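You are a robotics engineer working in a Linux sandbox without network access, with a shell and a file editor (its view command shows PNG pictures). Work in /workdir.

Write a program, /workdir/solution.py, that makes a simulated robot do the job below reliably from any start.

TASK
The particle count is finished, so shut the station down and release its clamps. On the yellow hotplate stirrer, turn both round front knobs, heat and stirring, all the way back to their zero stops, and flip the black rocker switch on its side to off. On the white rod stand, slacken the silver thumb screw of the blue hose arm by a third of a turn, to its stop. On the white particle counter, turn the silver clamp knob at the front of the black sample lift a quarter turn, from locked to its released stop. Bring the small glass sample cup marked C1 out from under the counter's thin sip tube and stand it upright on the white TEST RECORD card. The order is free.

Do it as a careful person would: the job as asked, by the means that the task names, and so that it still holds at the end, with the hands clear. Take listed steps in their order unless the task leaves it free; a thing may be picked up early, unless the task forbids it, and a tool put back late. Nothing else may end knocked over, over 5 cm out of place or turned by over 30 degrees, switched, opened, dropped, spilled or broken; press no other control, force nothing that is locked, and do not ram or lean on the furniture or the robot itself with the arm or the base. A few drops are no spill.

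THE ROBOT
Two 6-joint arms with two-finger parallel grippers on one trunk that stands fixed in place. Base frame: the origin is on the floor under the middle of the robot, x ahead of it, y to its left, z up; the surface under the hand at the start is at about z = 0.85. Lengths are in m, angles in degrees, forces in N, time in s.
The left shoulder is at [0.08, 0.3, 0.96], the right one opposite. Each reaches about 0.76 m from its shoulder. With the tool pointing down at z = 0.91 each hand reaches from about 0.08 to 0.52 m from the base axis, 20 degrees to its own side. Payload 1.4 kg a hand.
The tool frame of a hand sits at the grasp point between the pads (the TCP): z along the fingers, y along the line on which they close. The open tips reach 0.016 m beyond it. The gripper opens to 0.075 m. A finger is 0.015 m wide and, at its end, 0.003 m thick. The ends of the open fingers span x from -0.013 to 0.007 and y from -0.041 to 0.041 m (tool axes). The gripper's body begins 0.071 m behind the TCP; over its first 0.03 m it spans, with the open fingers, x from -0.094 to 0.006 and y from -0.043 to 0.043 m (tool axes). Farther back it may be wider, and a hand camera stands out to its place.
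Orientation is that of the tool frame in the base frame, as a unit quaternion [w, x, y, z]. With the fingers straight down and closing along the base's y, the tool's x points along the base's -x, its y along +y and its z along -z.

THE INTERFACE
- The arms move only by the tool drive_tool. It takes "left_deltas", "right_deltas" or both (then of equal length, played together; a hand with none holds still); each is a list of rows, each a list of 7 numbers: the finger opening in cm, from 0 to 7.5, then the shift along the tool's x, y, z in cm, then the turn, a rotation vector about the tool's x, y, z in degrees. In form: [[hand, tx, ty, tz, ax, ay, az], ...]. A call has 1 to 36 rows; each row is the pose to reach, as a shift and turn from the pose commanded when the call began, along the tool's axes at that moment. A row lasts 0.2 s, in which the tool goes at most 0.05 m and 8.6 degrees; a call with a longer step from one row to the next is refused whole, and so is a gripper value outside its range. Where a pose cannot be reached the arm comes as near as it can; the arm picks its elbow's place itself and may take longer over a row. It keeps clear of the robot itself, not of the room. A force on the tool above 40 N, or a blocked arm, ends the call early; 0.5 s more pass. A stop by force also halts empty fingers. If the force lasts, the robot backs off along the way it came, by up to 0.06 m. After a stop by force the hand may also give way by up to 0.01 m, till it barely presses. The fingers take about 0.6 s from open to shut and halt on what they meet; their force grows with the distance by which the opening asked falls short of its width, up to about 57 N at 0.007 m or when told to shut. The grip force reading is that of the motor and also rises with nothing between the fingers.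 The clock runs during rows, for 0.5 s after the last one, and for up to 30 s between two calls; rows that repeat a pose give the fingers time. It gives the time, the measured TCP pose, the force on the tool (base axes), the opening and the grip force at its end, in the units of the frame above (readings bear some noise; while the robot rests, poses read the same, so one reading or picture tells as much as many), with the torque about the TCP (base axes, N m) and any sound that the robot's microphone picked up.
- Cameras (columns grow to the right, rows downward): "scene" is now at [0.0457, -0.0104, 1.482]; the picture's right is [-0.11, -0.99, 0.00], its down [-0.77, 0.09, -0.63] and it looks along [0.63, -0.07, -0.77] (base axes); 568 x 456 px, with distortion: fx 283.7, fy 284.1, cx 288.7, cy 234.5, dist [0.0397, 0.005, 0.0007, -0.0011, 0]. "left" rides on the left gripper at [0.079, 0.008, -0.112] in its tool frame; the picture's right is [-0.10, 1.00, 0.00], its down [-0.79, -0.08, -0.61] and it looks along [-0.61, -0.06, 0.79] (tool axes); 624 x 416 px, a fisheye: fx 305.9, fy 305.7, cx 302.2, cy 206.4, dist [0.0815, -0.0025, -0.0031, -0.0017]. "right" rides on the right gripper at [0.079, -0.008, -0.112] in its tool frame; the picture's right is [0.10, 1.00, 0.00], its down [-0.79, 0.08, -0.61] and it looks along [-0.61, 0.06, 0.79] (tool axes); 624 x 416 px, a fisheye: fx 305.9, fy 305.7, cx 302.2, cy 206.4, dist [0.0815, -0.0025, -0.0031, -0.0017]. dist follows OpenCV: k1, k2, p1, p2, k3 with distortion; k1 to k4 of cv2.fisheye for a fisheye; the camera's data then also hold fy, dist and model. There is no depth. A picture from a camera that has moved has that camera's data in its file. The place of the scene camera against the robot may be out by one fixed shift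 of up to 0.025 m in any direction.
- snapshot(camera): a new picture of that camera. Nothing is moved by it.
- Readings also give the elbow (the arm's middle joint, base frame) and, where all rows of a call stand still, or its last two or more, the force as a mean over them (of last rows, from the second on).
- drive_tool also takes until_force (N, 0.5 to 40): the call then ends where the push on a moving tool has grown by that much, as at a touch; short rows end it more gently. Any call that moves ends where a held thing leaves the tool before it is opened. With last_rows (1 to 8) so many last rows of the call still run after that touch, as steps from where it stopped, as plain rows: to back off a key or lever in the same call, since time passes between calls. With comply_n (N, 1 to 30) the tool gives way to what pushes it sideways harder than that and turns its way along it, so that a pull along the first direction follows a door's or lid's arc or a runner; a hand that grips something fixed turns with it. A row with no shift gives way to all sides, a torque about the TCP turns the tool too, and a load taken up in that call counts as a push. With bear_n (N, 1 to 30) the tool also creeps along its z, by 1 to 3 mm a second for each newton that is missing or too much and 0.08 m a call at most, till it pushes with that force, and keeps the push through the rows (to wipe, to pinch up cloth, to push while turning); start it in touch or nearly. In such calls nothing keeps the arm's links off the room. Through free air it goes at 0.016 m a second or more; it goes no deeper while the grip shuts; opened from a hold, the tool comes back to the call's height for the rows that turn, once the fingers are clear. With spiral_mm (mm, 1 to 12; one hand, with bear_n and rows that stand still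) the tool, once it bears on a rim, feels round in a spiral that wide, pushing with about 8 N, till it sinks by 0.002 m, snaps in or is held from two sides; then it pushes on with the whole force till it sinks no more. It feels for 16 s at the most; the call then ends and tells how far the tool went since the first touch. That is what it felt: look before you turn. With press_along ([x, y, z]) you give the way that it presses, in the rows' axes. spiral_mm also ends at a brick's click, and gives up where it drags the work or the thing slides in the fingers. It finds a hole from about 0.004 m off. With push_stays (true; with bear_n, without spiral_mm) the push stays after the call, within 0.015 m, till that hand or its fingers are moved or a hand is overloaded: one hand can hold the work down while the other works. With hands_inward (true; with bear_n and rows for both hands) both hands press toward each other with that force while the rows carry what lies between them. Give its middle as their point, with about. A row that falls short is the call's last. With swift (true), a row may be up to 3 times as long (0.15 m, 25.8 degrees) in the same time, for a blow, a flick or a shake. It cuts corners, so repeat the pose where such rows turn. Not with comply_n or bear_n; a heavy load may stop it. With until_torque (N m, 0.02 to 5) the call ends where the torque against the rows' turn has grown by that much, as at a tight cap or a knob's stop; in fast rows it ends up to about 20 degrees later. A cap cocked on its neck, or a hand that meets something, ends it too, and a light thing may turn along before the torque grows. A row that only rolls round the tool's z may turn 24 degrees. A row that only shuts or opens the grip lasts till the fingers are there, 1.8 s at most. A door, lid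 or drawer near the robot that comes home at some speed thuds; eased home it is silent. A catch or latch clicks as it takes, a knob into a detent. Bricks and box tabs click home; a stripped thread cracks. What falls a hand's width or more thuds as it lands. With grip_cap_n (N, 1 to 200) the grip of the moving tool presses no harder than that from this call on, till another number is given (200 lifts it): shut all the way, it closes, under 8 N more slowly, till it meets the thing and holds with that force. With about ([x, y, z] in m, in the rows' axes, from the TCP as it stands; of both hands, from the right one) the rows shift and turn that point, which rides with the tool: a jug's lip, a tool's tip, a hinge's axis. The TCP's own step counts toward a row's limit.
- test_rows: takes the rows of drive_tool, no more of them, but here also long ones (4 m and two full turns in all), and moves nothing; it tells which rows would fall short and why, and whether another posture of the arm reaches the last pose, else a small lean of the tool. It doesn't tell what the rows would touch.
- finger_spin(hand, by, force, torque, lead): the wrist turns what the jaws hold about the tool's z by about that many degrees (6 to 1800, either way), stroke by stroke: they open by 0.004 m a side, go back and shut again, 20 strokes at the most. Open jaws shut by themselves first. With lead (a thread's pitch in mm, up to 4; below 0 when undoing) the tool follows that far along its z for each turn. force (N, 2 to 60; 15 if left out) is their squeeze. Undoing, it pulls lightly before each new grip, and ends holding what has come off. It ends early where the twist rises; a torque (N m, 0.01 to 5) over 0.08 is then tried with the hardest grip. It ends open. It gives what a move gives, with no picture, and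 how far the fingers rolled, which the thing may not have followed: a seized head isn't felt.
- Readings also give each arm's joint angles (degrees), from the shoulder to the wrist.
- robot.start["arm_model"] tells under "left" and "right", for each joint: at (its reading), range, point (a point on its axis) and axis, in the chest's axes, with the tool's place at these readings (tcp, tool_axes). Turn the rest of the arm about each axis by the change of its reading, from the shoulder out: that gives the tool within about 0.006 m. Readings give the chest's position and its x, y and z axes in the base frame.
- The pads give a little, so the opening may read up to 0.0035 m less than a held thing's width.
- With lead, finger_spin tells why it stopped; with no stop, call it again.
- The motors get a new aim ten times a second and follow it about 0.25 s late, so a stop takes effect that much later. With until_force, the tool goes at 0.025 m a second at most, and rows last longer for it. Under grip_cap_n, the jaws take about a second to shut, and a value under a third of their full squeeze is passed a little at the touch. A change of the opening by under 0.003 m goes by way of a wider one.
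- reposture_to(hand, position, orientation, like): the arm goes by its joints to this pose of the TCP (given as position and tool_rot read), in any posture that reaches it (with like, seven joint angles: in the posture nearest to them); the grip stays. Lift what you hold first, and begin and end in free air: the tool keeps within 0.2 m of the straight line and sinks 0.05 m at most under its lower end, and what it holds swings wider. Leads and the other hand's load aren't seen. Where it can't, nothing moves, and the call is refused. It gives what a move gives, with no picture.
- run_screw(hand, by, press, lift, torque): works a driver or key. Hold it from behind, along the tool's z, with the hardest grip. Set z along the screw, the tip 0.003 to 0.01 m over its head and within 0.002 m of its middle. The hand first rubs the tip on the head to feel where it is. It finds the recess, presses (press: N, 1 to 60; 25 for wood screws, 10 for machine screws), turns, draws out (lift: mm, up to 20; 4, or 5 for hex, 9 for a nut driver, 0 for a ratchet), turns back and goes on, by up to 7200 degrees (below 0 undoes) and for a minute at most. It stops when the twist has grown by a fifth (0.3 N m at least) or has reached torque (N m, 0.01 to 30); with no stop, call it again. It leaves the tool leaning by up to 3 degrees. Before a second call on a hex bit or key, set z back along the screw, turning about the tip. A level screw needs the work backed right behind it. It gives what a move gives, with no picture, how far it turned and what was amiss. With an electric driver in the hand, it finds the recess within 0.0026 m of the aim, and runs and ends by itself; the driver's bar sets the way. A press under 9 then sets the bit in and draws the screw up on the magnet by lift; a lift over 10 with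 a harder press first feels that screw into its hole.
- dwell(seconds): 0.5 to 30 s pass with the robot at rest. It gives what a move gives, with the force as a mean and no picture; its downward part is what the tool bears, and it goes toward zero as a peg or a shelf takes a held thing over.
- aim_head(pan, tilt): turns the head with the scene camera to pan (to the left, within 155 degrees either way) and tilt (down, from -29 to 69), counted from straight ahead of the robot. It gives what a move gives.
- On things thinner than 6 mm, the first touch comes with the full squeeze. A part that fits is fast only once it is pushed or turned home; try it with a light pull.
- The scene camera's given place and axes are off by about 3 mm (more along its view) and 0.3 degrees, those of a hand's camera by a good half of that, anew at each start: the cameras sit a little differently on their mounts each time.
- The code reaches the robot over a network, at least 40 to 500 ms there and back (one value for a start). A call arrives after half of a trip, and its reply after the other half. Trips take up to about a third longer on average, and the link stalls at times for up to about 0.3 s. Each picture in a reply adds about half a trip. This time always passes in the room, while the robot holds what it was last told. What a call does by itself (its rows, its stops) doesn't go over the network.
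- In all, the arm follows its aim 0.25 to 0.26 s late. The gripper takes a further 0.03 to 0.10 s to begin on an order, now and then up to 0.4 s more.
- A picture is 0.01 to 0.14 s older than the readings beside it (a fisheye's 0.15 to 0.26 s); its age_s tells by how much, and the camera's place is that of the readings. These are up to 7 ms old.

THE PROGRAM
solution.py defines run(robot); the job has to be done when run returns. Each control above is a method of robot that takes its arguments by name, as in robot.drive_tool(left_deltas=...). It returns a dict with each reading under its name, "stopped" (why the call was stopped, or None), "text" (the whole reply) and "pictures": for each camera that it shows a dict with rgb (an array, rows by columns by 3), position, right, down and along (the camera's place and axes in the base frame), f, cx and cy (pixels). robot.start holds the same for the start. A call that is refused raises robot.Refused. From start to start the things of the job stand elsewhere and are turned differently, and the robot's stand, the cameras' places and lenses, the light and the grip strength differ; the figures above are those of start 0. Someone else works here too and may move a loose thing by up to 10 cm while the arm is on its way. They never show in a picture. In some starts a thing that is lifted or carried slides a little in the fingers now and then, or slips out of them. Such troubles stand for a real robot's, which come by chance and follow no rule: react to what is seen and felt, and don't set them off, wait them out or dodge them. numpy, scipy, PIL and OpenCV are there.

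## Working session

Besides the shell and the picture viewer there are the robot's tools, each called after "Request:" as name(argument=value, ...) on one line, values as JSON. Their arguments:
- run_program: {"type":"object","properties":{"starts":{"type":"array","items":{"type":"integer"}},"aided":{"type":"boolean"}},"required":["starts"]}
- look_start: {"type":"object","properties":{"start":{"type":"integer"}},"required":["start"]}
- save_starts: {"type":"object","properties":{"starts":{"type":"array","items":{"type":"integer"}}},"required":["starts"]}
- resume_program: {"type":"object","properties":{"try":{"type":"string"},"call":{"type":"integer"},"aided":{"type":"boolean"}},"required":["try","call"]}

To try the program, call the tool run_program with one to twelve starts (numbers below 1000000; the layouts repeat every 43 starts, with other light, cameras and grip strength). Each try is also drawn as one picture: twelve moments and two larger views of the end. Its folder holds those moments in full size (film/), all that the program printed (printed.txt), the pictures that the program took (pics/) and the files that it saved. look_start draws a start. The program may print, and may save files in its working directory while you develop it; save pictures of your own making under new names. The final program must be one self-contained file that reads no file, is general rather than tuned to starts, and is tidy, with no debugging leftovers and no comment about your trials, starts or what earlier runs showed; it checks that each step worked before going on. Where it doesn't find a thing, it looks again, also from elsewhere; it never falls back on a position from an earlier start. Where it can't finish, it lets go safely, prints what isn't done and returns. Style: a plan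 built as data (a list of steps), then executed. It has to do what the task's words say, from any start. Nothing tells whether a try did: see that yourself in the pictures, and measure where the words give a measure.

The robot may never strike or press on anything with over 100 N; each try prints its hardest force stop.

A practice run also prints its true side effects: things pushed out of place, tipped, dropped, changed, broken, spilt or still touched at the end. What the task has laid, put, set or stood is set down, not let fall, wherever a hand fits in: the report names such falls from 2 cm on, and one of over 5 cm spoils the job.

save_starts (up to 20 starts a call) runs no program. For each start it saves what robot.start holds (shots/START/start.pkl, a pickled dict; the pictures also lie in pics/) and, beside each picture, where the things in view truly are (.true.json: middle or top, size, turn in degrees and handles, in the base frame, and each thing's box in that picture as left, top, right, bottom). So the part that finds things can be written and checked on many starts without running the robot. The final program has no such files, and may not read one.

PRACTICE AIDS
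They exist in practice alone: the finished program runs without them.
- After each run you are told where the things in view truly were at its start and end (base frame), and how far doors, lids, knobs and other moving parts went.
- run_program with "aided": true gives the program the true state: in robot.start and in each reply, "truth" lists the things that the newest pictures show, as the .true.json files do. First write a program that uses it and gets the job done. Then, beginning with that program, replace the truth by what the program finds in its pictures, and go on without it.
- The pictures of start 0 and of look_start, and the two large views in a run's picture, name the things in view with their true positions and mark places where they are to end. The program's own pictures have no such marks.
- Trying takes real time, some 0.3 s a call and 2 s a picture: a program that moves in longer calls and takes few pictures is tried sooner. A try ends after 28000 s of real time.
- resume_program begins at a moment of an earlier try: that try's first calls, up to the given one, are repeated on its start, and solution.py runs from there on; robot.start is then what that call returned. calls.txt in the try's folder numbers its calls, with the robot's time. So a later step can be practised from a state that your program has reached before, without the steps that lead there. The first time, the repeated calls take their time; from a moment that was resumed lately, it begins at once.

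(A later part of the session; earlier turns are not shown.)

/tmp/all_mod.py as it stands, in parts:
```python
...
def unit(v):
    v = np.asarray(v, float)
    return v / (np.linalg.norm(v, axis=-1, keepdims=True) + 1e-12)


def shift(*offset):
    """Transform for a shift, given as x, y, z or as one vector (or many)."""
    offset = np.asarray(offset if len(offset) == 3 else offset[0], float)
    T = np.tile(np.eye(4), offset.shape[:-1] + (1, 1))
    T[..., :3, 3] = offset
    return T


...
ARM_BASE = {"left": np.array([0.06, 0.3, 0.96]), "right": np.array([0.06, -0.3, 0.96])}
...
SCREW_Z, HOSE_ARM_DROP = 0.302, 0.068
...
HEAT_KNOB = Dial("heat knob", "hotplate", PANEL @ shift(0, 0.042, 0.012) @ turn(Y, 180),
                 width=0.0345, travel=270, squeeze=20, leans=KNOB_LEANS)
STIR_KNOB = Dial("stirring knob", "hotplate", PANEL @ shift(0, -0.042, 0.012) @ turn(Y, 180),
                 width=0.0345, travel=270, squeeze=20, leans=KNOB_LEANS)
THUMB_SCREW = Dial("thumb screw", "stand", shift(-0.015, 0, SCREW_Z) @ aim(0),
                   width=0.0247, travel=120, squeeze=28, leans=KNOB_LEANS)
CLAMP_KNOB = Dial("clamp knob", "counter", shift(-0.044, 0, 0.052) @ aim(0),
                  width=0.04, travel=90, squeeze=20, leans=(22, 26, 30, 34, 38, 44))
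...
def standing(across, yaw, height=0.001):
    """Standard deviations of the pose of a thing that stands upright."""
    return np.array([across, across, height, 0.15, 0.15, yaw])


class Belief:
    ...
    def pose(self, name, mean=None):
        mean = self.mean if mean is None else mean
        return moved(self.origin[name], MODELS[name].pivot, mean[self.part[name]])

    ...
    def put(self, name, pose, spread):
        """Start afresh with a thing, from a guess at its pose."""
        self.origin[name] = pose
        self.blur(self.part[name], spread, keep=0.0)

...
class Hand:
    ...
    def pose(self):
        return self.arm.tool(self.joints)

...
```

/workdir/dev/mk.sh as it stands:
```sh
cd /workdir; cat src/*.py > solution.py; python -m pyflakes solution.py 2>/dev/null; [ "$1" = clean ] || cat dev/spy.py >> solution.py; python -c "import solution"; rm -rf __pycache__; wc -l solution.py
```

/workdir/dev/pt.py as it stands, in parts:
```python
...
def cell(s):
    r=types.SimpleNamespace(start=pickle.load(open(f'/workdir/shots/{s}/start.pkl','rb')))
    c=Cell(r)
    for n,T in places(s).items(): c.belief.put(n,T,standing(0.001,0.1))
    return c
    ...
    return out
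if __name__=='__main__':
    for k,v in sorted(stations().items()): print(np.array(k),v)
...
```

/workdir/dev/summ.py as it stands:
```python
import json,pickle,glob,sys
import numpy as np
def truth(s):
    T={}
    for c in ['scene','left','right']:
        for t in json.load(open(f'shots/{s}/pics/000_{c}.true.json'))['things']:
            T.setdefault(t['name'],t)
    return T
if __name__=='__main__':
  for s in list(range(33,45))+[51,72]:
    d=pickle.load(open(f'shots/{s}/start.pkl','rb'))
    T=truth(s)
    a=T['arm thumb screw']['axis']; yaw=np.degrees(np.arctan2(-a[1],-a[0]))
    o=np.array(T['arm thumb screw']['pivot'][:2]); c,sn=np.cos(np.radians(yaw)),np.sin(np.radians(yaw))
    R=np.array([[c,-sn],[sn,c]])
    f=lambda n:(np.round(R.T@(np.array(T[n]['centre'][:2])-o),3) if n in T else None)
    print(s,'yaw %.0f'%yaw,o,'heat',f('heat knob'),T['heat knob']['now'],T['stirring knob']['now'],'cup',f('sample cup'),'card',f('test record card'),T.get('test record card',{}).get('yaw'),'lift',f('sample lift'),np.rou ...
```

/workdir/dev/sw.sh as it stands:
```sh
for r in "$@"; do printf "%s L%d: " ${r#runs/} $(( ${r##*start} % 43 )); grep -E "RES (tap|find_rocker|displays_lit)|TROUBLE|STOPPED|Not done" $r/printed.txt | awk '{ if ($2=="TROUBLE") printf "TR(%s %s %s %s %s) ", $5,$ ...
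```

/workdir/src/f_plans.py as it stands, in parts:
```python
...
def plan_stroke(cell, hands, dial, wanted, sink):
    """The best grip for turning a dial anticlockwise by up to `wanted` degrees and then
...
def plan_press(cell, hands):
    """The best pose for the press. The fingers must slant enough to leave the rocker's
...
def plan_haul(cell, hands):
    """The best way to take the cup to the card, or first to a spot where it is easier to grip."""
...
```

Request:
run_program(starts=[3054,44,431,2151,3097,87,130], aided=true)

```text
start 3054: the program ran to its end; ended at 116 s after 72 calls; force stops 0; side effects: none; picture: runs/042_start3054/film.png
truly, at the start (base frame, m): heat knob middle [0.558, -0.499, 0.901], turned to 120.0 degrees (shut 0.0, open 270.0); stirring knob middle [0.501, -0.561, 0.901], turned to 135.0 degrees (shut 0.0, open 270.0); arm thumb screw middle [0.493, -0.717, 1.152], turned to 0.0 degrees (shut 0.0, open 120.0); lift clamp knob middle [0.141, -0.91, 0.902], turned to 0.0 degrees (shut 0.0, open 90.0); sample cup middle [0.209, -0.864, 0.892], turned -146.0 degrees; test record card middle [0.216, -0.66, 0.851], turned -62.0 degrees; sample lift middle [0.199, -0.909, 0.884], slid to -0.0 (shut 0.0, open 0.035); tube stand middle [0.535, -0.815, 1.21], turned -135.0 degrees; control key middle [0.015, -0.993, 0.873], slid to -0.0 (shut 0.0, open 0.003); shift key middle [0.024, -1.012, 0.874], slid to -0.0 (shut 0.0, open 0.003); caps lock key middle [0.042, -1.02, 0.876], slid to -0.0 (shut 0.0, open 0.003); tab key middle [0.059, -1.03, 0.878], slid to -0.0 (shut 0.0, open 0.003); function key middle [0.002, -1.01, 0.873], slid to -0.0 (shut 0.0, open 0.003); grave key middle [0.076, -1.038, 0.88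], slid to -0.0 (shut 0.0, open 0.003); system key middle [-0.01, -1.025, 0.873], slid to -0.0 (shut 0.0, open 0.003); letter z key middle [0.005, -1.037, 0.874], slid to -0.0 (shut 0.0, open 0.003)
truly, at the end (base frame, m): heat knob middle [0.558, -0.499, 0.901], turned to 120.0 degrees (shut 0.0, open 270.0); stirring knob middle [0.501, -0.561, 0.901], turned to 135.0 degrees (shut 0.0, open 270.0); arm thumb screw middle [0.493, -0.717, 1.152], turned to 0.0 degrees (shut 0.0, open 120.0); lift clamp knob middle [0.141, -0.91, 0.902], turned to 0.0 degrees (shut 0.0, open 90.0); sample cup middle [0.209, -0.864, 0.892], turned -146.0 degrees; test record card middle [0.216, -0.66, 0.851], turned -62.0 degrees; big beaker middle [0.666, -0.643, 1.03], turned -83.0 degrees; hotplate stirrer middle [0.64, -0.632, 0.9], turned -133.0 degrees; blue hose arm middle [0.538, -0.715, 1.165], turned to 0.0 degrees (shut 0.0, open 110.0); boss sleeve middle [0.498, -0.75, 1.155], slid to -0.0 (shut -0.25, open 0.3); tube stand middle [0.535, -0.815, 1.21], turned -135.0 degrees; carboy cap middle [0.583, -0.428, 0.657], turned -135.0 degrees; carboy cap middle [0.75, -0.622, 0.657], turned -51.0 degrees
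truly, parts that move: heat knob turns from 0 (shut) to 270 (open) degrees: 120 at the start, 120 to 120 on the way, 120 at the end; stirring knob turns from 0 (shut) to 270 (open) degrees: 135 at the start, 135 to 135 on the way, 135 at the end; arm thumb screw turns from 0 (shut) to 120 (open) degrees: 0 at the start, 0 to 0 on the way, 0 at the end; lift clamp knob turns from 0 (shut) to 90 (open) degrees: 0 at the start, 0 to 0 on the way, 0 at the end; sample lift slides from 0 (shut) to 35 (open) mm: -0 at the start, -0 to -0 on the way, -0 at the end; control key slides from 0 (shut) to 3 (open) mm: -0 at the start, -0 to -0 on the way, -0 at the end; shift key slides from 0 (shut) to 3 (open) mm: -0 at the start, -0 to -0 on the way, -0 at the end; caps lock key slides from 0 (shut) to 3 (open) mm: -0 at the start, -0 to -0 on the way, -0 at the end

start 44: the program ran to its end; ended at 103 s after 59 calls; force stops 0; side effects: none; picture: runs/042_start44/film.png
truly, at the start (base frame, m): heat knob middle [0.558, -0.499, 0.901], turned to 120.0 degrees (shut 0.0, open 270.0); stirring knob middle [0.501, -0.561, 0.901], turned to 135.0 degrees (shut 0.0, open 270.0); arm thumb screw middle [0.493, -0.717, 1.152], turned to 0.0 degrees (shut 0.0, open 120.0); lift clamp knob middle [0.141, -0.91, 0.902], turned to 0.0 degrees (shut 0.0, open 90.0); sample cup middle [0.209, -0.864, 0.892], turned -146.0 degrees; test record card middle [0.216, -0.66, 0.851], turned -62.0 degrees; sample lift middle [0.199, -0.909, 0.884], slid to -0.0 (shut 0.0, open 0.035); tube stand middle [0.535, -0.815, 1.21], turned -135.0 degrees; control key middle [0.015, -0.993, 0.873], slid to -0.0 (shut 0.0, open 0.003); shift key middle [0.024, -1.012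, 0.874], slid to -0.0 (shut 0.0, open 0.003); caps lock key middle [0.042, -1.02, 0.876], slid to -0.0 (shut 0.0, open 0.003); tab key middle [0.059, -1.03, 0.878], slid to -0.0 (shut 0.0, open 0.003); function key middle [0.002, -1.01, 0.873], slid to -0.0 (shut 0.0, open 0.003); grave key middle [0.076, -1.038, 0.88], slid to -0.0 (shut 0.0, open 0.003); system key middle [-0.01, -1.025, 0.873], slid to -0.0 (shut 0.0, open 0.003); letter a key middle [0.026, -1.041, 0.876], slid to -0.0 (shut 0.0, open 0.003)
truly, at the end (base frame, m): heat knob middle [0.558, -0.499, 0.901], turned to 120.0 degrees (shut 0.0, open 270.0); stirring knob middle [0.501, -0.561, 0.901], turned to 135.0 degrees (shut 0.0, open 270.0); arm thumb screw middle [0.493, -0.717, 1.152], turned to 0.0 degrees (shut 0.0, open 120.0); lift clamp knob middle [0.141, -0.91, 0.902], turned to 0.0 degrees (shut 0.0, open 90.0); sample cup middle [0.209, -0.864, 0.892], turned -146.0 degrees; test record card middle [0.216, -0.66, 0.851], turned -62.0 degrees; big beaker middle [0.666, -0.643, 1.03], turned -83.0 degrees; hotplate stirrer middle [0.64, -0.631, 0.9], turned -133.0 degrees; blue hose arm middle [0.538, -0.715, 1.165], turned to 0.0 degrees (shut 0.0, open 110.0); boss sleeve middle [0.498, -0.75, 1.155], slid to -0.0 (shut -0.25, open 0.3); tube stand middle [0.535, -0.815, 1.21], turned -135.0 degrees; carboy cap middle [0.583, -0.428, 0.657], turned -135.0 degrees; carboy cap middle [0.75, -0.622, 0.657], turned -51.0 degrees
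truly, parts that move: heat knob turns from 0 (shut) to 270 (open) degrees: 120 at the start, 120 to 120 on the way, 120 at the end; stirring knob turns from 0 (shut) to 270 (open) degrees: 135 at the start, 135 to 135 on the way, 135 at the end; arm thumb screw turns from 0 (shut) to 120 (open) degrees: 0 at the start, 0 to 0 on the way, 0 at the end; lift clamp knob turns from 0 (shut) to 90 (open) degrees: 0 at the start, 0 to 0 on the way, 0 at the end; sample lift slides from 0 (shut) to 35 (open) mm: -0 at the start, -0 to -0 on the way, -0 at the end; control key slides from 0 (shut) to 3 (open) mm: -0 at the start, -0 to -0 on the way, -0 at the end; shift key slides from 0 (shut) to 3 (open) mm: -0 at the start, -0 to -0 on the way, -0 at the end; caps lock key slides from 0 (shut) to 3 (open) mm: -0 at the start, -0 to -0 on the way, -0 at the end

start 431: the program ran to its end; ended at 114 s after 70 calls; force stops 0; side effects: none; picture: runs/042_start431/film.png
truly, at the start (base frame, m): heat knob middle [0.558, -0.499, 0.901], turned to 120.0 degrees (shut 0.0, open 270.0); stirring knob middle [0.501, -0.561, 0.901], turned to 135.0 degrees (shut 0.0, open 270.0); stirrer power switch middle [0.697, -0.54, 0.902], turned to 13.0 degrees (shut -13.0, open 13.0); arm thumb screw middle [0.493, -0.717, 1.152], turned to 0.0 degrees (shut 0.0, open 120.0); lift clamp knob middle [0.141, -0.91, 0.902], turned to 0.0 degrees (shut 0.0, open 90.0); sample cup middle [0.209, -0.864, 0.892], turned -146.0 degrees; test record card middle [0.216, -0.66, 0.851], turned -62.0 degrees; sample lift middle [0.199, -0.909, 0.884], slid to -0.0 (shut 0.0, open 0.035); tube stand middle [0.535, -0.815, 1.21], turned -135.0 degrees; control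 key middle [0.015, -0.993, 0.873], slid to -0.0 (shut 0.0, open 0.003); shift key middle [0.024, -1.012, 0.874], slid to -0.0 (shut 0.0, open 0.003); caps lock key middle [0.042, -1.02, 0.876], slid to -0.0 (shut 0.0, open 0.003); tab key middle [0.059, -1.03, 0.878], slid to -0.0 (shut 0.0, open 0.003); tote lid middle [0.332, -0.863, 0.539], turned -135.0 degrees
truly, at the end (base frame, m): heat knob middle [0.558, -0.499, 0.901], turned to 120.0 degrees (shut 0.0, open 270.0); stirring knob middle [0.501, -0.561, 0.901], turned to 135.0 degrees (shut 0.0, open 270.0); stirrer power switch middle [0.698, -0.541, 0.902], turned to -10.3 degrees (shut -13.0, open 13.0); arm thumb screw middle [0.493, -0.717, 1.152], turned to 0.0 degrees (shut 0.0, open 120.0); lift clamp knob middle [0.141, -0.91, 0.902], turned to 0.0 degrees (shut 0.0, open 90.0); sample cup middle [0.209, -0.864, 0.892], turned -146.0 degrees; test record card middle [0.216, -0.66, 0.851], turned -62.0 degrees; big beaker middle [0.666, -0.643, 1.03], turned -83.0 degrees; hotplate stirrer middle [0.64, -0.631, 0.9], turned -132.0 degrees; blue hose arm middle [0.538, -0.715, 1.165], turned to 0.0 degrees (shut 0.0, open 110.0); boss sleeve middle [0.498, -0.75, 1.155], slid to -0.0 (shut -0.25, open 0.3); tube stand middle [0.535, -0.815, 1.21], turned -135.0 degrees; carboy cap middle [0.583, -0.428, 0.657], turned -135.0 degrees; carboy cap middle [0.75, -0.622, 0.657], turned -51.0 degrees
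truly, parts that move: heat knob turns from 0 (shut) to 270 (open) degrees: 120 at the start, 120 to 120 on the way, 120 at the end; stirring knob turns from 0 (shut) to 270 (open) degrees: 135 at the start, 135 to 135 on the way, 135 at the end; stirrer power switch turns from -13 (shut) to 13 (open) degrees: 13 at the start, -10.5 to 13 on the way, -10.3 at the end; arm thumb screw turns from 0 (shut) to 120 (open) degrees: 0 at the start, 0 to 0 on the way, 0 at the end; lift clamp knob turns from 0 (shut) to 90 (open) degrees: 0 at the start, 0 to 0 on the way, 0 at the end; sample lift slides from 0 (shut) to 35 (open) mm: -0 at the start, -0 to -0 on the way, -0 at the end; control key slides from 0 (shut) to 3 (open) mm: -0 at the start, -0 to -0 on the way, -0 at the end; shift key slides from 0 (shut) to 3 (open) mm: -0 at the start, -0 to -0 on the way, -0 at the end

start 2151: the program ran to its end; ended at 151 s after 107 calls; force stops 0; side effects: none; picture: runs/042_start2151/film.png
truly, at the start (base frame, m): heat knob middle [0.558, -0.499, 0.901], turned to 120.0 degrees (shut 0.0, open 270.0); stirring knob middle [0.501, -0.561, 0.901], turned to 135.0 degrees (shut 0.0, open 270.0); stirrer power switch middle [0.697, -0.54, 0.902], turned to 13.0 degrees (shut -13.0, open 13.0); arm thumb screw middle [0.493, -0.717, 1.152], turned to 0.0 degrees (shut 0.0, open 120.0); lift clamp knob middle [0.141, -0.91, 0.902], turned to 0.0 degrees (shut 0.0, open 90.0); sample cup middle [0.209, -0.864, 0.892], turned -146.0 degrees; test record card middle [0.216, -0.66, 0.851], turned -62.0 degrees; sample lift middle [0.199, -0.909, 0.884], slid to -0.0 (shut 0.0, open 0.035); tube stand middle [0.535, -0.815, 1.21], turned -135.0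 degrees; control key middle [0.015, -0.993, 0.873], slid to -0.0 (shut 0.0, open 0.003); shift key middle [0.024, -1.012, 0.874], slid to -0.0 (shut 0.0, open 0.003); caps lock key middle [0.042, -1.02, 0.876], slid to -0.0 (shut 0.0, open 0.003); tab key middle [0.059, -1.03, 0.878], slid to -0.0 (shut 0.0, open 0.003); function key middle [0.002, -1.01, 0.873], slid to -0.0 (shut 0.0, open 0.003); grave key middle [0.076, -1.038, 0.88], slid to -0.0 (shut 0.0, open 0.003); one key middle [0.065, -1.053, 0.88], slid to -0.0 (shut 0.0, open 0.003)
truly, at the end (base frame, m): heat knob middle [0.558, -0.5, 0.901], turned to 120.0 degrees (shut 0.0, open 270.0); stirring knob middle [0.501, -0.561, 0.901], turned to 135.0 degrees (shut 0.0, open 270.0); stirrer power switch middle [0.698, -0.541, 0.902], turned to -10.4 degrees (shut -13.0, open 13.0); arm thumb screw middle [0.493, -0.717, 1.152], turned to 0.0 degrees (shut 0.0, open 120.0); lift clamp knob middle [0.141, -0.91, 0.902], turned to 0.0 degrees (shut 0.0, open 90.0); sample cup middle [0.209, -0.864, 0.892], turned -146.0 degrees; test record card middle [0.216, -0.66, 0.851], turned -62.0 degrees; big beaker middle [0.666, -0.644, 1.03], turned -83.0 degrees; hotplate stirrer middle [0.64, -0.632, 0.9], turned -133.0 degrees; blue hose arm middle [0.538, -0.715, 1.165], turned to 0.0 degrees (shut 0.0, open 110.0); boss sleeve middle [0.498, -0.75, 1.155], slid to -0.0 (shut -0.25, open 0.3); tube stand middle [0.535, -0.815, 1.21], turned -135.0 degrees; carboy cap middle [0.583, -0.428, 0.657], turned -135.0 degrees; carboy cap middle [0.75, -0.622, 0.657], turned -51.0 degrees
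truly, parts that move: heat knob turns from 0 (shut) to 270 (open) degrees: 120 at the start, 120 to 120 on the way, 120 at the end; stirring knob turns from 0 (shut) to 270 (open) degrees: 135 at the start, 135 to 135 on the way, 135 at the end; stirrer power switch turns from -13 (shut) to 13 (open) degrees: 13 at the start, -10.7 to 13 on the way, -10.4 at the end; arm thumb screw turns from 0 (shut) to 120 (open) degrees: 0 at the start, 0 to 0 on the way, 0 at the end; lift clamp knob turns from 0 (shut) to 90 (open) degrees: 0 at the start, 0 to 0 on the way, 0 at the end; sample lift slides from 0 (shut) to 35 (open) mm: -0 at the start, -0 to -0 on the way, -0 at the end; control key slides from 0 (shut) to 3 (open) mm: -0 at the start, -0 to -0 on the way, -0 at the end; shift key slides from 0 (shut) to 3 (open) mm: -0 at the start, -0 to -0 on the way, -0 at the end

start 3097: the program ran to its end; ended at 164 s after 116 calls; force stops 0; side effects: none; picture: runs/042_start3097/film.png
truly, at the start (base frame, m): heat knob middle [0.558, -0.499, 0.901], turned to 120.0 degrees (shut 0.0, open 270.0); stirring knob middle [0.501, -0.561, 0.901], turned to 135.0 degrees (shut 0.0, open 270.0); arm thumb screw middle [0.493, -0.717, 1.152], turned to 0.0 degrees (shut 0.0, open 120.0); lift clamp knob middle [0.141, -0.91, 0.902], turned to 0.0 degrees (shut 0.0, open 90.0); sample cup middle [0.209, -0.864, 0.892], turned -146.0 degrees; test record card middle [0.216, -0.66, 0.851], turned -62.0 degrees; sample lift middle [0.199, -0.909, 0.884], slid to -0.0 (shut 0.0, open 0.035); tube stand middle [0.535, -0.815, 1.21], turned -135.0 degrees; control key middle [0.015, -0.993, 0.873], slid to -0.0 (shut 0.0, open 0.003); shift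 key middle [0.024, -1.012, 0.874], slid to -0.0 (shut 0.0, open 0.003); caps lock key middle [0.042, -1.02, 0.876], slid to -0.0 (shut 0.0, open 0.003); tab key middle [0.059, -1.03, 0.878], slid to -0.0 (shut 0.0, open 0.003); function key middle [0.002, -1.01, 0.873], slid to -0.0 (shut 0.0, open 0.003); grave key middle [0.076, -1.038, 0.88], slid to -0.0 (shut 0.0, open 0.003); one key middle [0.065, -1.053, 0.88], slid to -0.0 (shut 0.0, open 0.003); system key middle [-0.01, -1.025, 0.873], slid to -0.0 (shut 0.0, open 0.003)
truly, at the end (base frame, m): heat knob middle [0.558, -0.499, 0.901], turned to 120.0 degrees (shut 0.0, open 270.0); stirring knob middle [0.501, -0.561, 0.901], turned to 135.0 degrees (shut 0.0, open 270.0); arm thumb screw middle [0.493, -0.717, 1.152], turned to 0.0 degrees (shut 0.0, open 120.0); lift clamp knob middle [0.141, -0.91, 0.902], turned to 0.0 degrees (shut 0.0, open 90.0); sample cup middle [0.209, -0.864, 0.892], turned -146.0 degrees; test record card middle [0.216, -0.66, 0.851], turned -62.0 degrees; big beaker middle [0.666, -0.644, 1.03], turned -83.0 degrees; hotplate stirrer middle [0.64, -0.632, 0.9], turned -133.0 degrees; blue hose arm middle [0.538, -0.715, 1.165], turned to 0.0 degrees (shut 0.0, open 110.0); boss sleeve middle [0.498, -0.75, 1.155], slid to -0.0 (shut -0.25, open 0.3); tube stand middle [0.535, -0.815, 1.21], turned -135.0 degrees; carboy cap middle [0.583, -0.428, 0.657], turned -135.0 degrees; carboy cap middle [0.75, -0.622, 0.657], turned -51.0 degrees
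truly, parts that move: heat knob turns from 0 (shut) to 270 (open) degrees: 120 at the start, 120 to 120 on the way, 120 at the end; stirring knob turns from 0 (shut) to 270 (open) degrees: 135 at the start, 135 to 135 on the way, 135 at the end; arm thumb screw turns from 0 (shut) to 120 (open) degrees: 0 at the start, 0 to 0 on the way, 0 at the end; lift clamp knob turns from 0 (shut) to 90 (open) degrees: 0 at the start, 0 to 0 on the way, 0 at the end; sample lift slides from 0 (shut) to 35 (open) mm: -0 at the start, -0 to -0 on the way, -0 at the end; control key slides from 0 (shut) to 3 (open) mm: -0 at the start, -0 to -0 on the way, -0 at the end; shift key slides from 0 (shut) to 3 (open) mm: -0 at the start, -0 to -0 on the way, -0 at the end; caps lock key slides from 0 (shut) to 3 (open) mm: -0 at the start, -0 to -0 on the way, -0 at the end

start 87: the program ran to its end; ended at 170 s after 101 calls; force stops 0; side effects: none; picture: runs/042_start87/film.png
truly, at the start (base frame, m): heat knob middle [0.558, -0.499, 0.901], turned to 120.0 degrees (shut 0.0, open 270.0); stirring knob middle [0.501, -0.561, 0.901], turned to 135.0 degrees (shut 0.0, open 270.0); stirrer power switch middle [0.697, -0.54, 0.902], turned to 13.0 degrees (shut -13.0, open 13.0); arm thumb screw middle [0.493, -0.717, 1.152], turned to 0.0 degrees (shut 0.0, open 120.0); lift clamp knob middle [0.141, -0.91, 0.902], turned to 0.0 degrees (shut 0.0, open 90.0); sample cup middle [0.209, -0.864, 0.892], turned -146.0 degrees; test record card middle [0.216, -0.66, 0.851], turned -62.0 degrees; sample lift middle [0.199, -0.909, 0.884], slid to -0.0 (shut 0.0, open 0.035); tube stand middle [0.535, -0.815, 1.21], turned -135.0 degrees; control key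 middle [0.015, -0.993, 0.873], slid to -0.0 (shut 0.0, open 0.003); shift key middle [0.024, -1.012, 0.874], slid to -0.0 (shut 0.0, open 0.003); caps lock key middle [0.042, -1.02, 0.876], slid to -0.0 (shut 0.0, open 0.003); tab key middle [0.059, -1.03, 0.878], slid to -0.0 (shut 0.0, open 0.003); function key middle [0.002, -1.01, 0.873], slid to -0.0 (shut 0.0, open 0.003); grave key middle [0.076, -1.038, 0.88], slid to -0.0 (shut 0.0, open 0.003); one key middle [0.065, -1.053, 0.88], slid to -0.0 (shut 0.0, open 0.003)
truly, at the end (base frame, m): heat knob middle [0.558, -0.499, 0.901], turned to 120.0 degrees (shut 0.0, open 270.0); stirring knob middle [0.501, -0.561, 0.901], turned to 135.0 degrees (shut 0.0, open 270.0); stirrer power switch middle [0.698, -0.541, 0.902], turned to -10.6 degrees (shut -13.0, open 13.0); arm thumb screw middle [0.493, -0.717, 1.152], turned to 0.0 degrees (shut 0.0, open 120.0); lift clamp knob middle [0.141, -0.91, 0.902], turned to 0.0 degrees (shut 0.0, open 90.0); sample cup middle [0.209, -0.864, 0.892], turned -146.0 degrees; test record card middle [0.216, -0.66, 0.851], turned -62.0 degrees; big beaker middle [0.666, -0.643, 1.03], turned -83.0 degrees; hotplate stirrer middle [0.64, -0.632, 0.9], turned -133.0 degrees; blue hose arm middle [0.538, -0.715, 1.165], turned to 0.0 degrees (shut 0.0, open 110.0); boss sleeve middle [0.498, -0.75, 1.155], slid to -0.0 (shut -0.25, open 0.3); tube stand middle [0.535, -0.815, 1.21], turned -135.0 degrees; carboy cap middle [0.583, -0.428, 0.657], turned -135.0 degrees; carboy cap middle [0.75, -0.622, 0.657], turned -51.0 degrees
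truly, parts that move: heat knob turns from 0 (shut) to 270 (open) degrees: 120 at the start, 120 to 120 on the way, 120 at the end; stirring knob turns from 0 (shut) to 270 (open) degrees: 135 at the start, 135 to 135 on the way, 135 at the end; stirrer power switch turns from -13 (shut) to 13 (open) degrees: 13 at the start, -10.8 to 13 on the way, -10.6 at the end; arm thumb screw turns from 0 (shut) to 120 (open) degrees: 0 at the start, 0 to 0 on the way, 0 at the end; lift clamp knob turns from 0 (shut) to 90 (open) degrees: 0 at the start, 0 to 0 on the way, 0 at the end; sample lift slides from 0 (shut) to 35 (open) mm: -0 at the start, -0 to -0 on the way, -0 at the end; control key slides from 0 (shut) to 3 (open) mm: -0 at the start, -0 to -0 on the way, -0 at the end; shift key slides from 0 (shut) to 3 (open) mm: -0 at the start, -0 to -0 on the way, -0 at the end

start 130: the program ran to its end; ended at 101 s after 67 calls; force stops 0; side effects: none; picture: runs/042_start130/film.png
truly, at the start (base frame, m): heat knob middle [0.558, -0.499, 0.901], turned to 120.0 degrees (shut 0.0, open 270.0); stirring knob middle [0.501, -0.561, 0.901], turned to 135.0 degrees (shut 0.0, open 270.0); arm thumb screw middle [0.493, -0.717, 1.152], turned to 0.0 degrees (shut 0.0, open 120.0); lift clamp knob middle [0.141, -0.91, 0.902], turned to 0.0 degrees (shut 0.0, open 90.0); sample cup middle [0.209, -0.864, 0.892], turned -146.0 degrees; test record card middle [0.216, -0.66, 0.851], turned -62.0 degrees; sample lift middle [0.199, -0.909, 0.884], slid to -0.0 (shut 0.0, open 0.035); tube stand middle [0.535, -0.815, 1.21], turned -135.0 degrees; control key middle [0.015, -0.993, 0.873], slid to -0.0 (shut 0.0, open 0.003); shift key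 middle [0.024, -1.012, 0.874], slid to -0.0 (shut 0.0, open 0.003); caps lock key middle [0.042, -1.02, 0.876], slid to -0.0 (shut 0.0, open 0.003); tab key middle [0.059, -1.03, 0.878], slid to -0.0 (shut 0.0, open 0.003); function key middle [0.002, -1.01, 0.873], slid to -0.0 (shut 0.0, open 0.003); grave key middle [0.076, -1.038, 0.88], slid to -0.0 (shut 0.0, open 0.003); system key middle [-0.01, -1.025, 0.873], slid to -0.0 (shut 0.0, open 0.003); letter a key middle [0.026, -1.041, 0.876], slid to -0.0 (shut 0.0, open 0.003)
truly, at the end (base frame, m): heat knob middle [0.558, -0.499, 0.901], turned to 120.0 degrees (shut 0.0, open 270.0); stirring knob middle [0.501, -0.561, 0.901], turned to 135.0 degrees (shut 0.0, open 270.0); arm thumb screw middle [0.493, -0.717, 1.152], turned to 0.0 degrees (shut 0.0, open 120.0); lift clamp knob middle [0.141, -0.91, 0.902], turned to 0.0 degrees (shut 0.0, open 90.0); sample cup middle [0.209, -0.864, 0.892], turned -146.0 degrees; test record card middle [0.216, -0.66, 0.851], turned -62.0 degrees; big beaker middle [0.666, -0.643, 1.03], turned -83.0 degrees; hotplate stirrer middle [0.64, -0.631, 0.9], turned -132.0 degrees; blue hose arm middle [0.538, -0.715, 1.165], turned to 0.0 degrees (shut 0.0, open 110.0); boss sleeve middle [0.498, -0.75, 1.155], slid to -0.0 (shut -0.25, open 0.3); tube stand middle [0.535, -0.815, 1.21], turned -135.0 degrees; carboy cap middle [0.583, -0.428, 0.657], turned -135.0 degrees; carboy cap middle [0.75, -0.622, 0.657], turned -51.0 degrees
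truly, parts that move: heat knob turns from 0 (shut) to 270 (open) degrees: 120 at the start, 120 to 120 on the way, 120 at the end; stirring knob turns from 0 (shut) to 270 (open) degrees: 135 at the start, 135 to 135 on the way, 135 at the end; arm thumb screw turns from 0 (shut) to 120 (open) degrees: 0 at the start, 0 to 0 on the way, 0 at the end; lift clamp knob turns from 0 (shut) to 90 (open) degrees: 0 at the start, 0 to 0 on the way, 0 at the end; sample lift slides from 0 (shut) to 35 (open) mm: -0 at the start, -0 to -0 on the way, -0 at the end; control key slides from 0 (shut) to 3 (open) mm: -0 at the start, -0 to -0 on the way, -0 at the end; shift key slides from 0 (shut) to 3 (open) mm: -0 at the start, -0 to -0 on the way, -0 at the end; caps lock key slides from 0 (shut) to 3 (open) mm: -0 at the start, -0 to -0 on the way, -0 at the end
```

```bash
cd /workdir; bash dev/sw.sh runs/042_*
```

```text
042_start130 L1: { 9(13.0) [-1.5 1.2] } T(13.0) { 7(13.0) [1.8 1.8] } { 7(13.0) [1.2 1. ] } T(-10.4) { -9(-10.4) [1.2 1. ] } { -11(-10.4) [1.5 1.5] } F(-10.8) T(-10.8) { -11(-10.8) [1.2 1.2] } lit=False 

042_start2151 L1: { 7(13.0) [-3. 7.] } T(12.5) { 7(12.5) [-0.2 7. ] } { 7(12.5) [0.2 6.2] } F(13.0) T(13.0) { 7(13.0) [0.2 7.2] } { 7(13.0) [0.2 6.8] } F(13.0) F(9.0) { 5(9.0) [-0.5 6.8] } { 5(9.0) [0. 6.8] } T(-10.4) { -9(-10.4) [-0.2 7. ] } { -11(-10.4) [0. 7.] } TR(is out of reach @) { -11(-10.4) [0. 6.8] } lit=False 

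042_start3054 L1: { 7(13.0) [6.5 6.2] } T(12.9) { 7(12.9) [6.5 6.5] } { 7(12.9) [6.5 6.5] } F(9.9) T(8.6) { 5(8.6) [6.2 6.5] } { 5(8.6) [6.5 6.5] } T(-10.3) { -11(-10.3) [6.5 6.5] } { -11(-10.3) [6.8 6.8] } TR(is out of reach @) { -11(-10.3) [6.8 6.8] } lit=False 

042_start3097 L1: { 9(13.0) [4.2 2.8] } T(13.0) { 7(13.0) [6.5 2.5] } { 7(13.0) [7.2 2.5] } T(13.0) { 7(13.0) [8. 3.3] } { 7(13.0) [7.5 2.5] } T(9.8) { 5(9.8) [7.5 2.8] } { 7(9.8) [7. 3.] } F(9.6) T(8.4) { 5(8.4) [7. 3.3] } { 5(8.4) [6.8 2.8] } T(-10.7) { -9(-10.7) [6.8 3. ] } { -11(-10.7) [7.2 2.5] } TR(is out of reach @) { -11(-10.7) [6.2 2.8] } lit=False 

042_start431 L1: { 11(13.0) [-2.5 1.8] } T(13.0) { 9(13.0) [0.8 1.5] } { 11(13.0) [1. 1.2] } F(1.0) T(0.5) { 1(0.5) [-0.2 1.8] } { 3(0.5) [0. 0.8] } T(-10.3) { -11(-10.3) [0.8 1.5] } { -11(-10.3) [0.8 1.8] } TR(is out of reach @) { -11(-10.3) [1. 1.] } lit=False 

042_start44 L1: { 9(13.0) [1. 0.8] } T(13.0) { 9(13.0) [3.5 0.5] } { 7(13.0) [4.2 0.8] } F(4.3) T(-11.0) { -11(-11.0) [4.2 0.8] } { -11(-11.0) [3. 1.2] } T(-11.4) { -11(-11.4) [4.2 1. ] } lit=False 

042_start87 L1: { 7(13.0) [2.5 7.5] } T(13.0) { 7(13.0) [1.2 8. ] } { 7(13.0) [1.8 7.5] } F(12.9) T(13.0) { 7(13.0) [1.8 7.8] } { 7(13.0) [2.3 8.5] } T(3.3) { 3(3.3) [1.5 7.8] } { 1(3.3) [1.2 8. ] } F(3.7) T(-10.6) { -11(-10.6) [2. 8.] } { -11(-10.6) [2. 7.8] } TR(is out of reach @) { -11(-10.6) [1.8 8. ] } lit=False 
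```

```bash
cd /workdir; cp -r src dev/src_042; cat > dev/p11.py <<'EOF'
from pt import *
from multiprocessing import Pool
def job(s):
    out=[]
    for d in (0.0,0.012,0.024):
        c=cell(s); row=[]
        for n in list(c.belief.origin):
            T=c.pose(n); side=ARM_BASE['right' if T[1,3]<-0.0 else 'left']; u=unit(np.r_[(T[:3,3]-side)[:2],0])
            if n in('cup',): u=uc
            if n=='counter': uc=u
            c.belief.put(n,shift(d*u)@T,standing(0.001,0.1))
        for dial,w,sink in ((HEAT_KNOB,135,0),(STIR_KNOB,150,0),(THUMB_SCREW,135,HOSE_ARM_DROP),(CLAMP_KNOB,105,0)):
            cc=c
            if dial is CLAMP_KNOB and 'cup' in c.belief.origin: cup=c.belief.origin.pop('cup')
            else: cup=None
            try: k=plan_stroke(c,c.hands,dial,w,sink); row.append('%s%3d'%(k.hand.side[0],k.degrees))
            except Trouble: row.append('FAIL')
            if cup is not None: c.belief.origin['cup']=cup
        try: plan_press(c,c.hands); row.append('p')
        except Trouble: row.append('FAIL')
        if 'cup' in c.belief.origin and 'card' in c.belief.origin:
            try: h=plan_haul(c,c.hands); row.append(h.hand.side[0]+'cd'[not h.to_card])
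            except Trouble: row.append('FAIL')
        else: row.append('--')
        out.append(' '.join(row))
    return s,out
if __name__=='__main__':
    with Pool(os.cpu_count()) as P:
        for s,o in P.map(job,range(43)): print('%2d'%s,' | '.join(o))
EOF
nproc; time OMP_NUM_THREADS=1 python dev/p11.py
```

```text
2
 0 l135 l150 r135 r 85 p rc | l135 l150 l135 r 85 p rc | l135 l150 l135 r 85 p rc
 1 r135 r150 r135 r105 p rc | r135 r150 r135 r105 p rc | r135 r150 r135 r 35 p rc
 2 r135 r150 r135 r105 p rc | r135 r150 r135 r105 p rc | r135 r150 r135 r105 p rc
 3 l135 l150 r135 r 85 p rc | l135 l150 r135 r 85 p rc | l135 l150 r135 r 85 p rc
 4 l135 l150 l135 r 85 p rc | l135 l150 l135 r 85 p rc | l135 l150 l135 r 85 p rc
 5 l135 l150 l 80 r 85 p rc | l135 l150 l 35 r 85 p rc | l135 l135 l 10 r 85 p rc
 6 l135 l150 l 80 r 85 p rc | l135 l150 l 35 r 85 p rc | l135 l135 l 10 r 85 p rc
 7 l135 l150 r135 r 85 p rd | l135 l150 r135 r 85 p rd | l135 l150 r135 r 85 p rd
 8 r135 r150 r135 r 70 p rc | r135 r150 r135 r 70 p rc | r135 r150 r135 r 70 p rc
 9 l135 l150 r135 r 85 p rd | l135 l150 r135 r 85 p rd | l135 l150 l135 r 85 p rd
10 l135 l150 r 30 r 85 p rc | l135 l130 r 10 r 85 p rc | l135 l120 FAIL r 85 p rc
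11 l135 l150 l135 r 85 p rc | l135 l150 l135 r 85 p rc | l135 l150 r135 r 85 p rc
12 l135 l150 l 80 r 85 p rc | l135 l150 l 35 r 85 p rc | l135 l135 l 10 r 85 p rc
13 l135 l150 l135 r 85 p rc | l135 l150 l135 r 85 p rc | l135 l150 l135 r 85 p rc
14 l135 l120 r135 r 85 p rc | l135 l110 r 60 r 85 p rc | l135 l100 r 15 r 85 p rc
15 l135 l150 r135 r 85 p rd | l135 l150 r135 r 85 p rd | l135 l150 r135 r 85 p rd
16 l135 l150 r135 r 85 p rd | l135 l150 r135 r 85 p rd | l135 l150 l135 r 85 p rd
17 l135 l150 r135 r 85 p rd | l135 l150 r135 r 85 p rd | l135 l150 r135 r 85 p rd
18 l135 l150 r135 r 85 p rc | l135 l150 r135 r 85 p rc | l135 l150 l135 r 85 p rc
19 l135 l150 l135 r 85 p rc | l135 l150 l135 r 85 p rc | l135 l150 l135 r 85 p rc
20 l135 l150 l 80 r 85 p rd | l135 l150 l 35 r 85 p rd | l135 l135 l 10 r 85 p rd
21 l135 l150 r 30 r 85 p rc | l135 l130 r 10 r 85 p rc | l135 l120 FAIL r 85 p rc
22 l135 l120 r135 r 85 p rc | l135 l110 r 60 r 85 p rc | l135 l100 r 15 r 85 p rc
23 l135 l150 r135 r 85 p rc | l135 l150 r135 r 85 p rc | l135 l150 r135 r 85 p rc
24 l135 l150 l135 r 85 p rd | l135 l150 l135 r 85 p rd | l135 l150 l135 r 85 p rd
25 l135 l150 r 30 r 85 p rc | l135 l130 r 10 r 85 p rc | l135 l120 FAIL r 85 p rc
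26 l135 l150 r135 r 85 p rd | l135 l150 r135 r 85 p rd | l135 l150 r135 r 85 p rd
27 l135 l135 r135 r 85 p rc | l135 r135 r135 r 85 p rc | l135 r120 r135 r 85 p rc
28 l135 l150 l 80 r 85 p rc | l135 l150 l 35 r 85 p rc | l135 l135 l 10 r 85 p rc
29 l135 l150 l135 r 85 p ld | l135 l150 l135 r 85 p ld | l135 l150 l135 r 85 p ld
30 l135 l150 r135 r 85 p rc | l135 l150 l135 r 85 p rc | l135 l150 l135 r 85 p rc
31 l135 l150 r135 r 85 p rc | l135 l150 r135 r 85 p rc | l135 l150 l135 r 85 p rc
32 l135 l150 r135 r 85 p rc | l135 l150 r135 r 85 p rc | l135 l150 r135 r 85 p rc
33 l135 l120 r135 r 85 p rc | l135 l110 r 60 r 85 p rc | l135 l100 r 15 r 85 p rc
34 l135 r120 r135 r 85 p rc | l110 r110 r135 r 85 p rc | l110 r 95 r135 r105 p rd
35 l135 l150 l135 r 85 p rc | l135 l150 l135 r 85 p rc | l135 l150 l135 r 85 p rc
36 l135 l150 l 80 r 85 p rc | l135 l150 l 35 r 85 p rc | l135 l135 l 10 r 85 p rc
37 l135 r120 r135 r 85 p rc | l110 r110 r135 r 85 p rc | l110 r 95 r135 r105 p rc
38 l135 l150 r135 r 85 p rd | l135 l150 r135 r 85 p rd | l135 l150 r135 r 85 p rd
39 l135 l150 r135 r 85 p rc | l135 l150 r135 r 85 p rc | l135 l150 l135 r 85 p rc
40 l135 l120 r135 r 85 p rc | l135 l110 r 60 r 85 p rc | l135 l100 r 15 r 85 p rc
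41 l135 l150 r135 r 85 p rc | l135 l150 r135 r 85 p rc | l135 l150 l135 r 85 p rc
42 l135 l150 r135 r 85 p rc | l135 l150 r135 r 85 p rc | l135 l150 l135 r 85 p rc
real	2m53.967s
user	4m56.131s
sys	0m1.203s
```

```bash
cd /workdir; for r in runs/0[23]*_start*; do s=${r##*start}; l=$((s%43)); case $l in 10|21|25|5|6|12|20|28|36|14|22|33|40) n=$(grep -c "turn_dial thumb" $r/printed.txt 2>/dev/null); [ "$n" -gt 0 ] && echo "${r#runs/} L$l $(grep -E "RES (plan_stroke|turn_dial)|TROUBLE" $r/printed.txt | awk '/plan_stroke/{p=$4" "$5" l"$7} /turn_dial thumb/{printf "[%s: %s %s] ",p,$6,substr($7,1,1)}')";; esac; done | tail -32
```

```text
022_start186 L14 [right 135 l20: 133.9 F] [right 25 l0: 22.9 T] 
028_start220 L5 [left 135 l20: 132.2 T] 
028_start237 L22 [right 45 l30: 44.7 F] [right 90 l20: 88.0 T] 
029_start280 L22 [right 60 l30: 60.0 F] [right 75 l20: 73.6 T] 
030_start311 L10 [right 35 l38: 34.1 F] [left 60 l30: 58.8 F] [left 42 l0: 40.3 T] 
031_start1001 L12 [left 55 l30: 54.5 F] [left 80 l20: 78.1 T] 
031_start1003 L14 [right 135 l20: 134.0 F] [right 25 l0: 22.7 T] 
031_start1009 L20 [left 55 l30: 54.6 F] [left 80 l20: 78.5 T] 
031_start1010 L21 [left 30 l38: 29.8 F] [left 30 l38: 29.6 F] [left 76 l30: 73.5 T] 
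031_start1011 L22 [right 60 l30: 59.9 F] [right 75 l20: 74.1 F] [right 25 l0: 22.6 T] 
033_start1001 L12 [left 70 l30: 69.4 F] [left 66 l20: 62.5 T] 
033_start1014 L25 [right 65 l30: 64.9 F] [right 70 l20: 69.2 F] [right 25 l0: 23.1 T] 
033_start1017 L28 [left 135 l20: 132.1 T] 
033_start1022 L33 [right 135 l20: 133.7 F] [right 25 l0: 23.4 T] 
033_start134 L5 [left 135 l20: 132.2 T] 
034_start1014 L25 [right 65 l30: 65.2 F] [right 70 l20: 69.0 F] [right 25 l0: 23.4 T] 
034_start134 L5 [left 135 l20: 132.2 T] 
```

```bash
cd /workdir; sh dev/mk.sh clean; python dev/lint.py; sed -n '/^PRESS_GAP/,/^LIFT_OFF/p; /^# -* the switch/,/^# -* the cup/p' solution.py; awk 'length>118' solution.py | wc -l; grep -n -i -E "trial|start [0-9]|earlier run|debug|layout|open\(|pickle|truth" solution.py
```

```text
1892 solution.py
unused def run
['    print(f"Not done: {step.title} ({reason})")', '            print("Not begun: " + "; ".join(later.title for later in PLAN[index + 1:]))']
PRESS_GAP = 0.014
SWITCH_STANDOFF = np.array([-0.06, 0.055, 0.025])
LEAST_ELBOW = 30


@dataclass
class Press:
    """The tool's pose with the shut fingertips on the switch, from the point that they touch."""
    hand: Hand
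    touch: np.ndarray

    def at(self, spot, easing):
        """The tool's pose for touching a spot. To keep the elbow bent, the fingers may
        slant up to `easing` degrees less."""
        poses = spot @ turn(Z, np.arange(easing + 1)) @ self.touch
        poses = poses[self.hand.arm.joints(poses)[:, 2] > LEAST_ELBOW]
        if not len(poses):
            raise Trouble("the switch is out of reach")
        return poses[0]


def swing(arm, hotplate, distance):
    """The turn of the whole arm about its base that takes the fingers so far out from the switch.
    Unlike a straight move, it keeps their height."""
    lever = np.cross(Z, carry(hotplate, SWITCH_BUTTON) - arm.base[:3, 3]) @ hotplate[:3, 1]
    return arm.base @ turn(Z, np.degrees(distance / lever)) @ inverse(arm.base)


def finger_corners(section):
    """The corners of a section of the shut fingers."""
    z, back, front, thickness = FINGER[section]
    return np.array(list(product((back, front), (-thickness, thickness), [z])))


def plan_press(cell, hands):
    """The best pose for the press. The fingers must slant enough to leave the rocker's
    front half room to come out."""
    pitch, yaw, roll = grid(np.arange(10, 46, 2.5), np.arange(-50, -7, 2.5), np.arange(-100, 21, 20))
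    turns = aim(pitch, yaw, roll)
    tip, flank = ((carry(turns, finger_corners(section)) @ ROCKER_FACING).min(1) for section in (0, 3))
    slant = np.degrees(np.arcsin((flank - tip) / (FINGER[0][0] - FINGER[3][0]) / 1.25))
    inward = unit((-ROCKER_FACING @ turns[:, :3, :3])[:, :2])
    contact = np.c_[np.clip(0.009 * inward, *finger_corners(0)[[0, -1], :2]), np.full(len(turns), TIP_Z)]
    touches = turns @ shift(-contact)
    style = (0.4 * np.maximum(10 - slant, 0) ** 2 + 0.2 * np.abs(slant - 13)
             + 0.05 * np.hypot(pitch - 25, roll + 100))
    hotplate, choices = cell.pose("hotplate"), []
    spot = hotplate @ shift(SWITCH_BUTTON)
    for hand in hands:
        stages = [T @ touches for T in (spot @ shift(-0.012 * Z), spot @ shift(SWITCH_STANDOFF),
                                        swing(hand.arm, hotplate, PRESS_GAP) @ spot)]
        strains, gaps = rate(hand.arm, stages, 0, cell.solids())
        costs = style + strains + tightness(gaps + 0.004, 0.004)
        choices.append((costs.min(), Press(hand, touches[np.argmin(costs)])))
    cost, press = min(choices, key=lambda choice: choice[0])
    if np.isinf(cost):
        raise Trouble("the switch is out of reach")
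    return press


LIFT_OFF = 0.002
# ---------------------------------------------------------------- the switch

# Only a short stretch of the rocker tips it right over, so it is tapped at one place after another
# along the line of sight. The push (in the hotplate's axes) goes inward and to the rear.
TAPS = np.linspace(-0.005, 0.0195, 8)
TAP_FORCE = np.array([3.5, -4.5, 0.0])
ROCKER_OVER = -8
# Fingers that slant less reach farther, but would push a rocker that is over a little way back.
MOST_EASING = 8


def tap(hand, hotplate, touch):
    """Swing in to `touch`, push there and swing out; tells whether the fingertips kept their height."""
    for _ in range(3):
        hand.settle(swing(hand.arm, hotplate, PRESS_GAP) @ touch, step=0.008)
        hand.relax()
        if abs(hand.pose[2, 3] - touch[2, 3]) < 0.004:
            break
    outside = hand.target[0]
    try:
        hand.swing_to(hand.arm.joints(swing(hand.arm, hotplate, -PRESS_GAP) @ hand.aim)[0], step=0.3)
        return abs(hand.push(hotplate[:3, :3] @ TAP_FORCE)[2, 3] - touch[2, 3]) < 0.005
    finally:
        hand.swing_to(outside, step=0.6)


def press_switch(cell, beyond):
    """Find the rocker and tap it, so far beyond its rear end; a tap that slips off is given again.
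    Returns the rocker's tilt before and after."""
    press = cell.prepared("hotplate", plan_press)
    hand, hotplate = press.hand, cell.pose("hotplate")
    standoff = hotplate @ shift(SWITCH_BUTTON + SWITCH_STANDOFF) @ press.touch
    hand.grip = 0.0
    hand.go_to(standoff)
    before, offset, sight = find_rocker(cell.picture(hand), hotplate)
    with suppress(Trouble):
        spot = hotplate @ shift(SWITCH_BUTTON + offset + beyond * sight)
        touch = press.at(spot, easing=0 if before < ROCKER_OVER else MOST_EASING)
        hand.settle(swing(hand.arm, hotplate, 2 * PRESS_GAP) @ drawn_back(touch, 0.015), tolerance=0.004)
        if not tap(hand, hotplate, touch):
            tap(hand, hotplate, touch)
    hand.glide(standoff)
    return before, find_rocker(cell.picture(hand), hotplate)[0]


def switch_off(cell):
    """Tap the rocker until it has been tipped over and pressed home, and the displays are dark."""
    for beyond in TAPS:
        if any(tilt > ROCKER_OVER for tilt in press_switch(cell, beyond)):
            reason = "the rocker is not right over"
        elif cell.inspect("hotplate", lambda picture: displays_lit(picture, cell.pose("hotplate"))):
            reason = "the displays are still lit"
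        else:
            return
    raise Trouble(reason)


# ---------------------------------------------------------------- the cup
0
```

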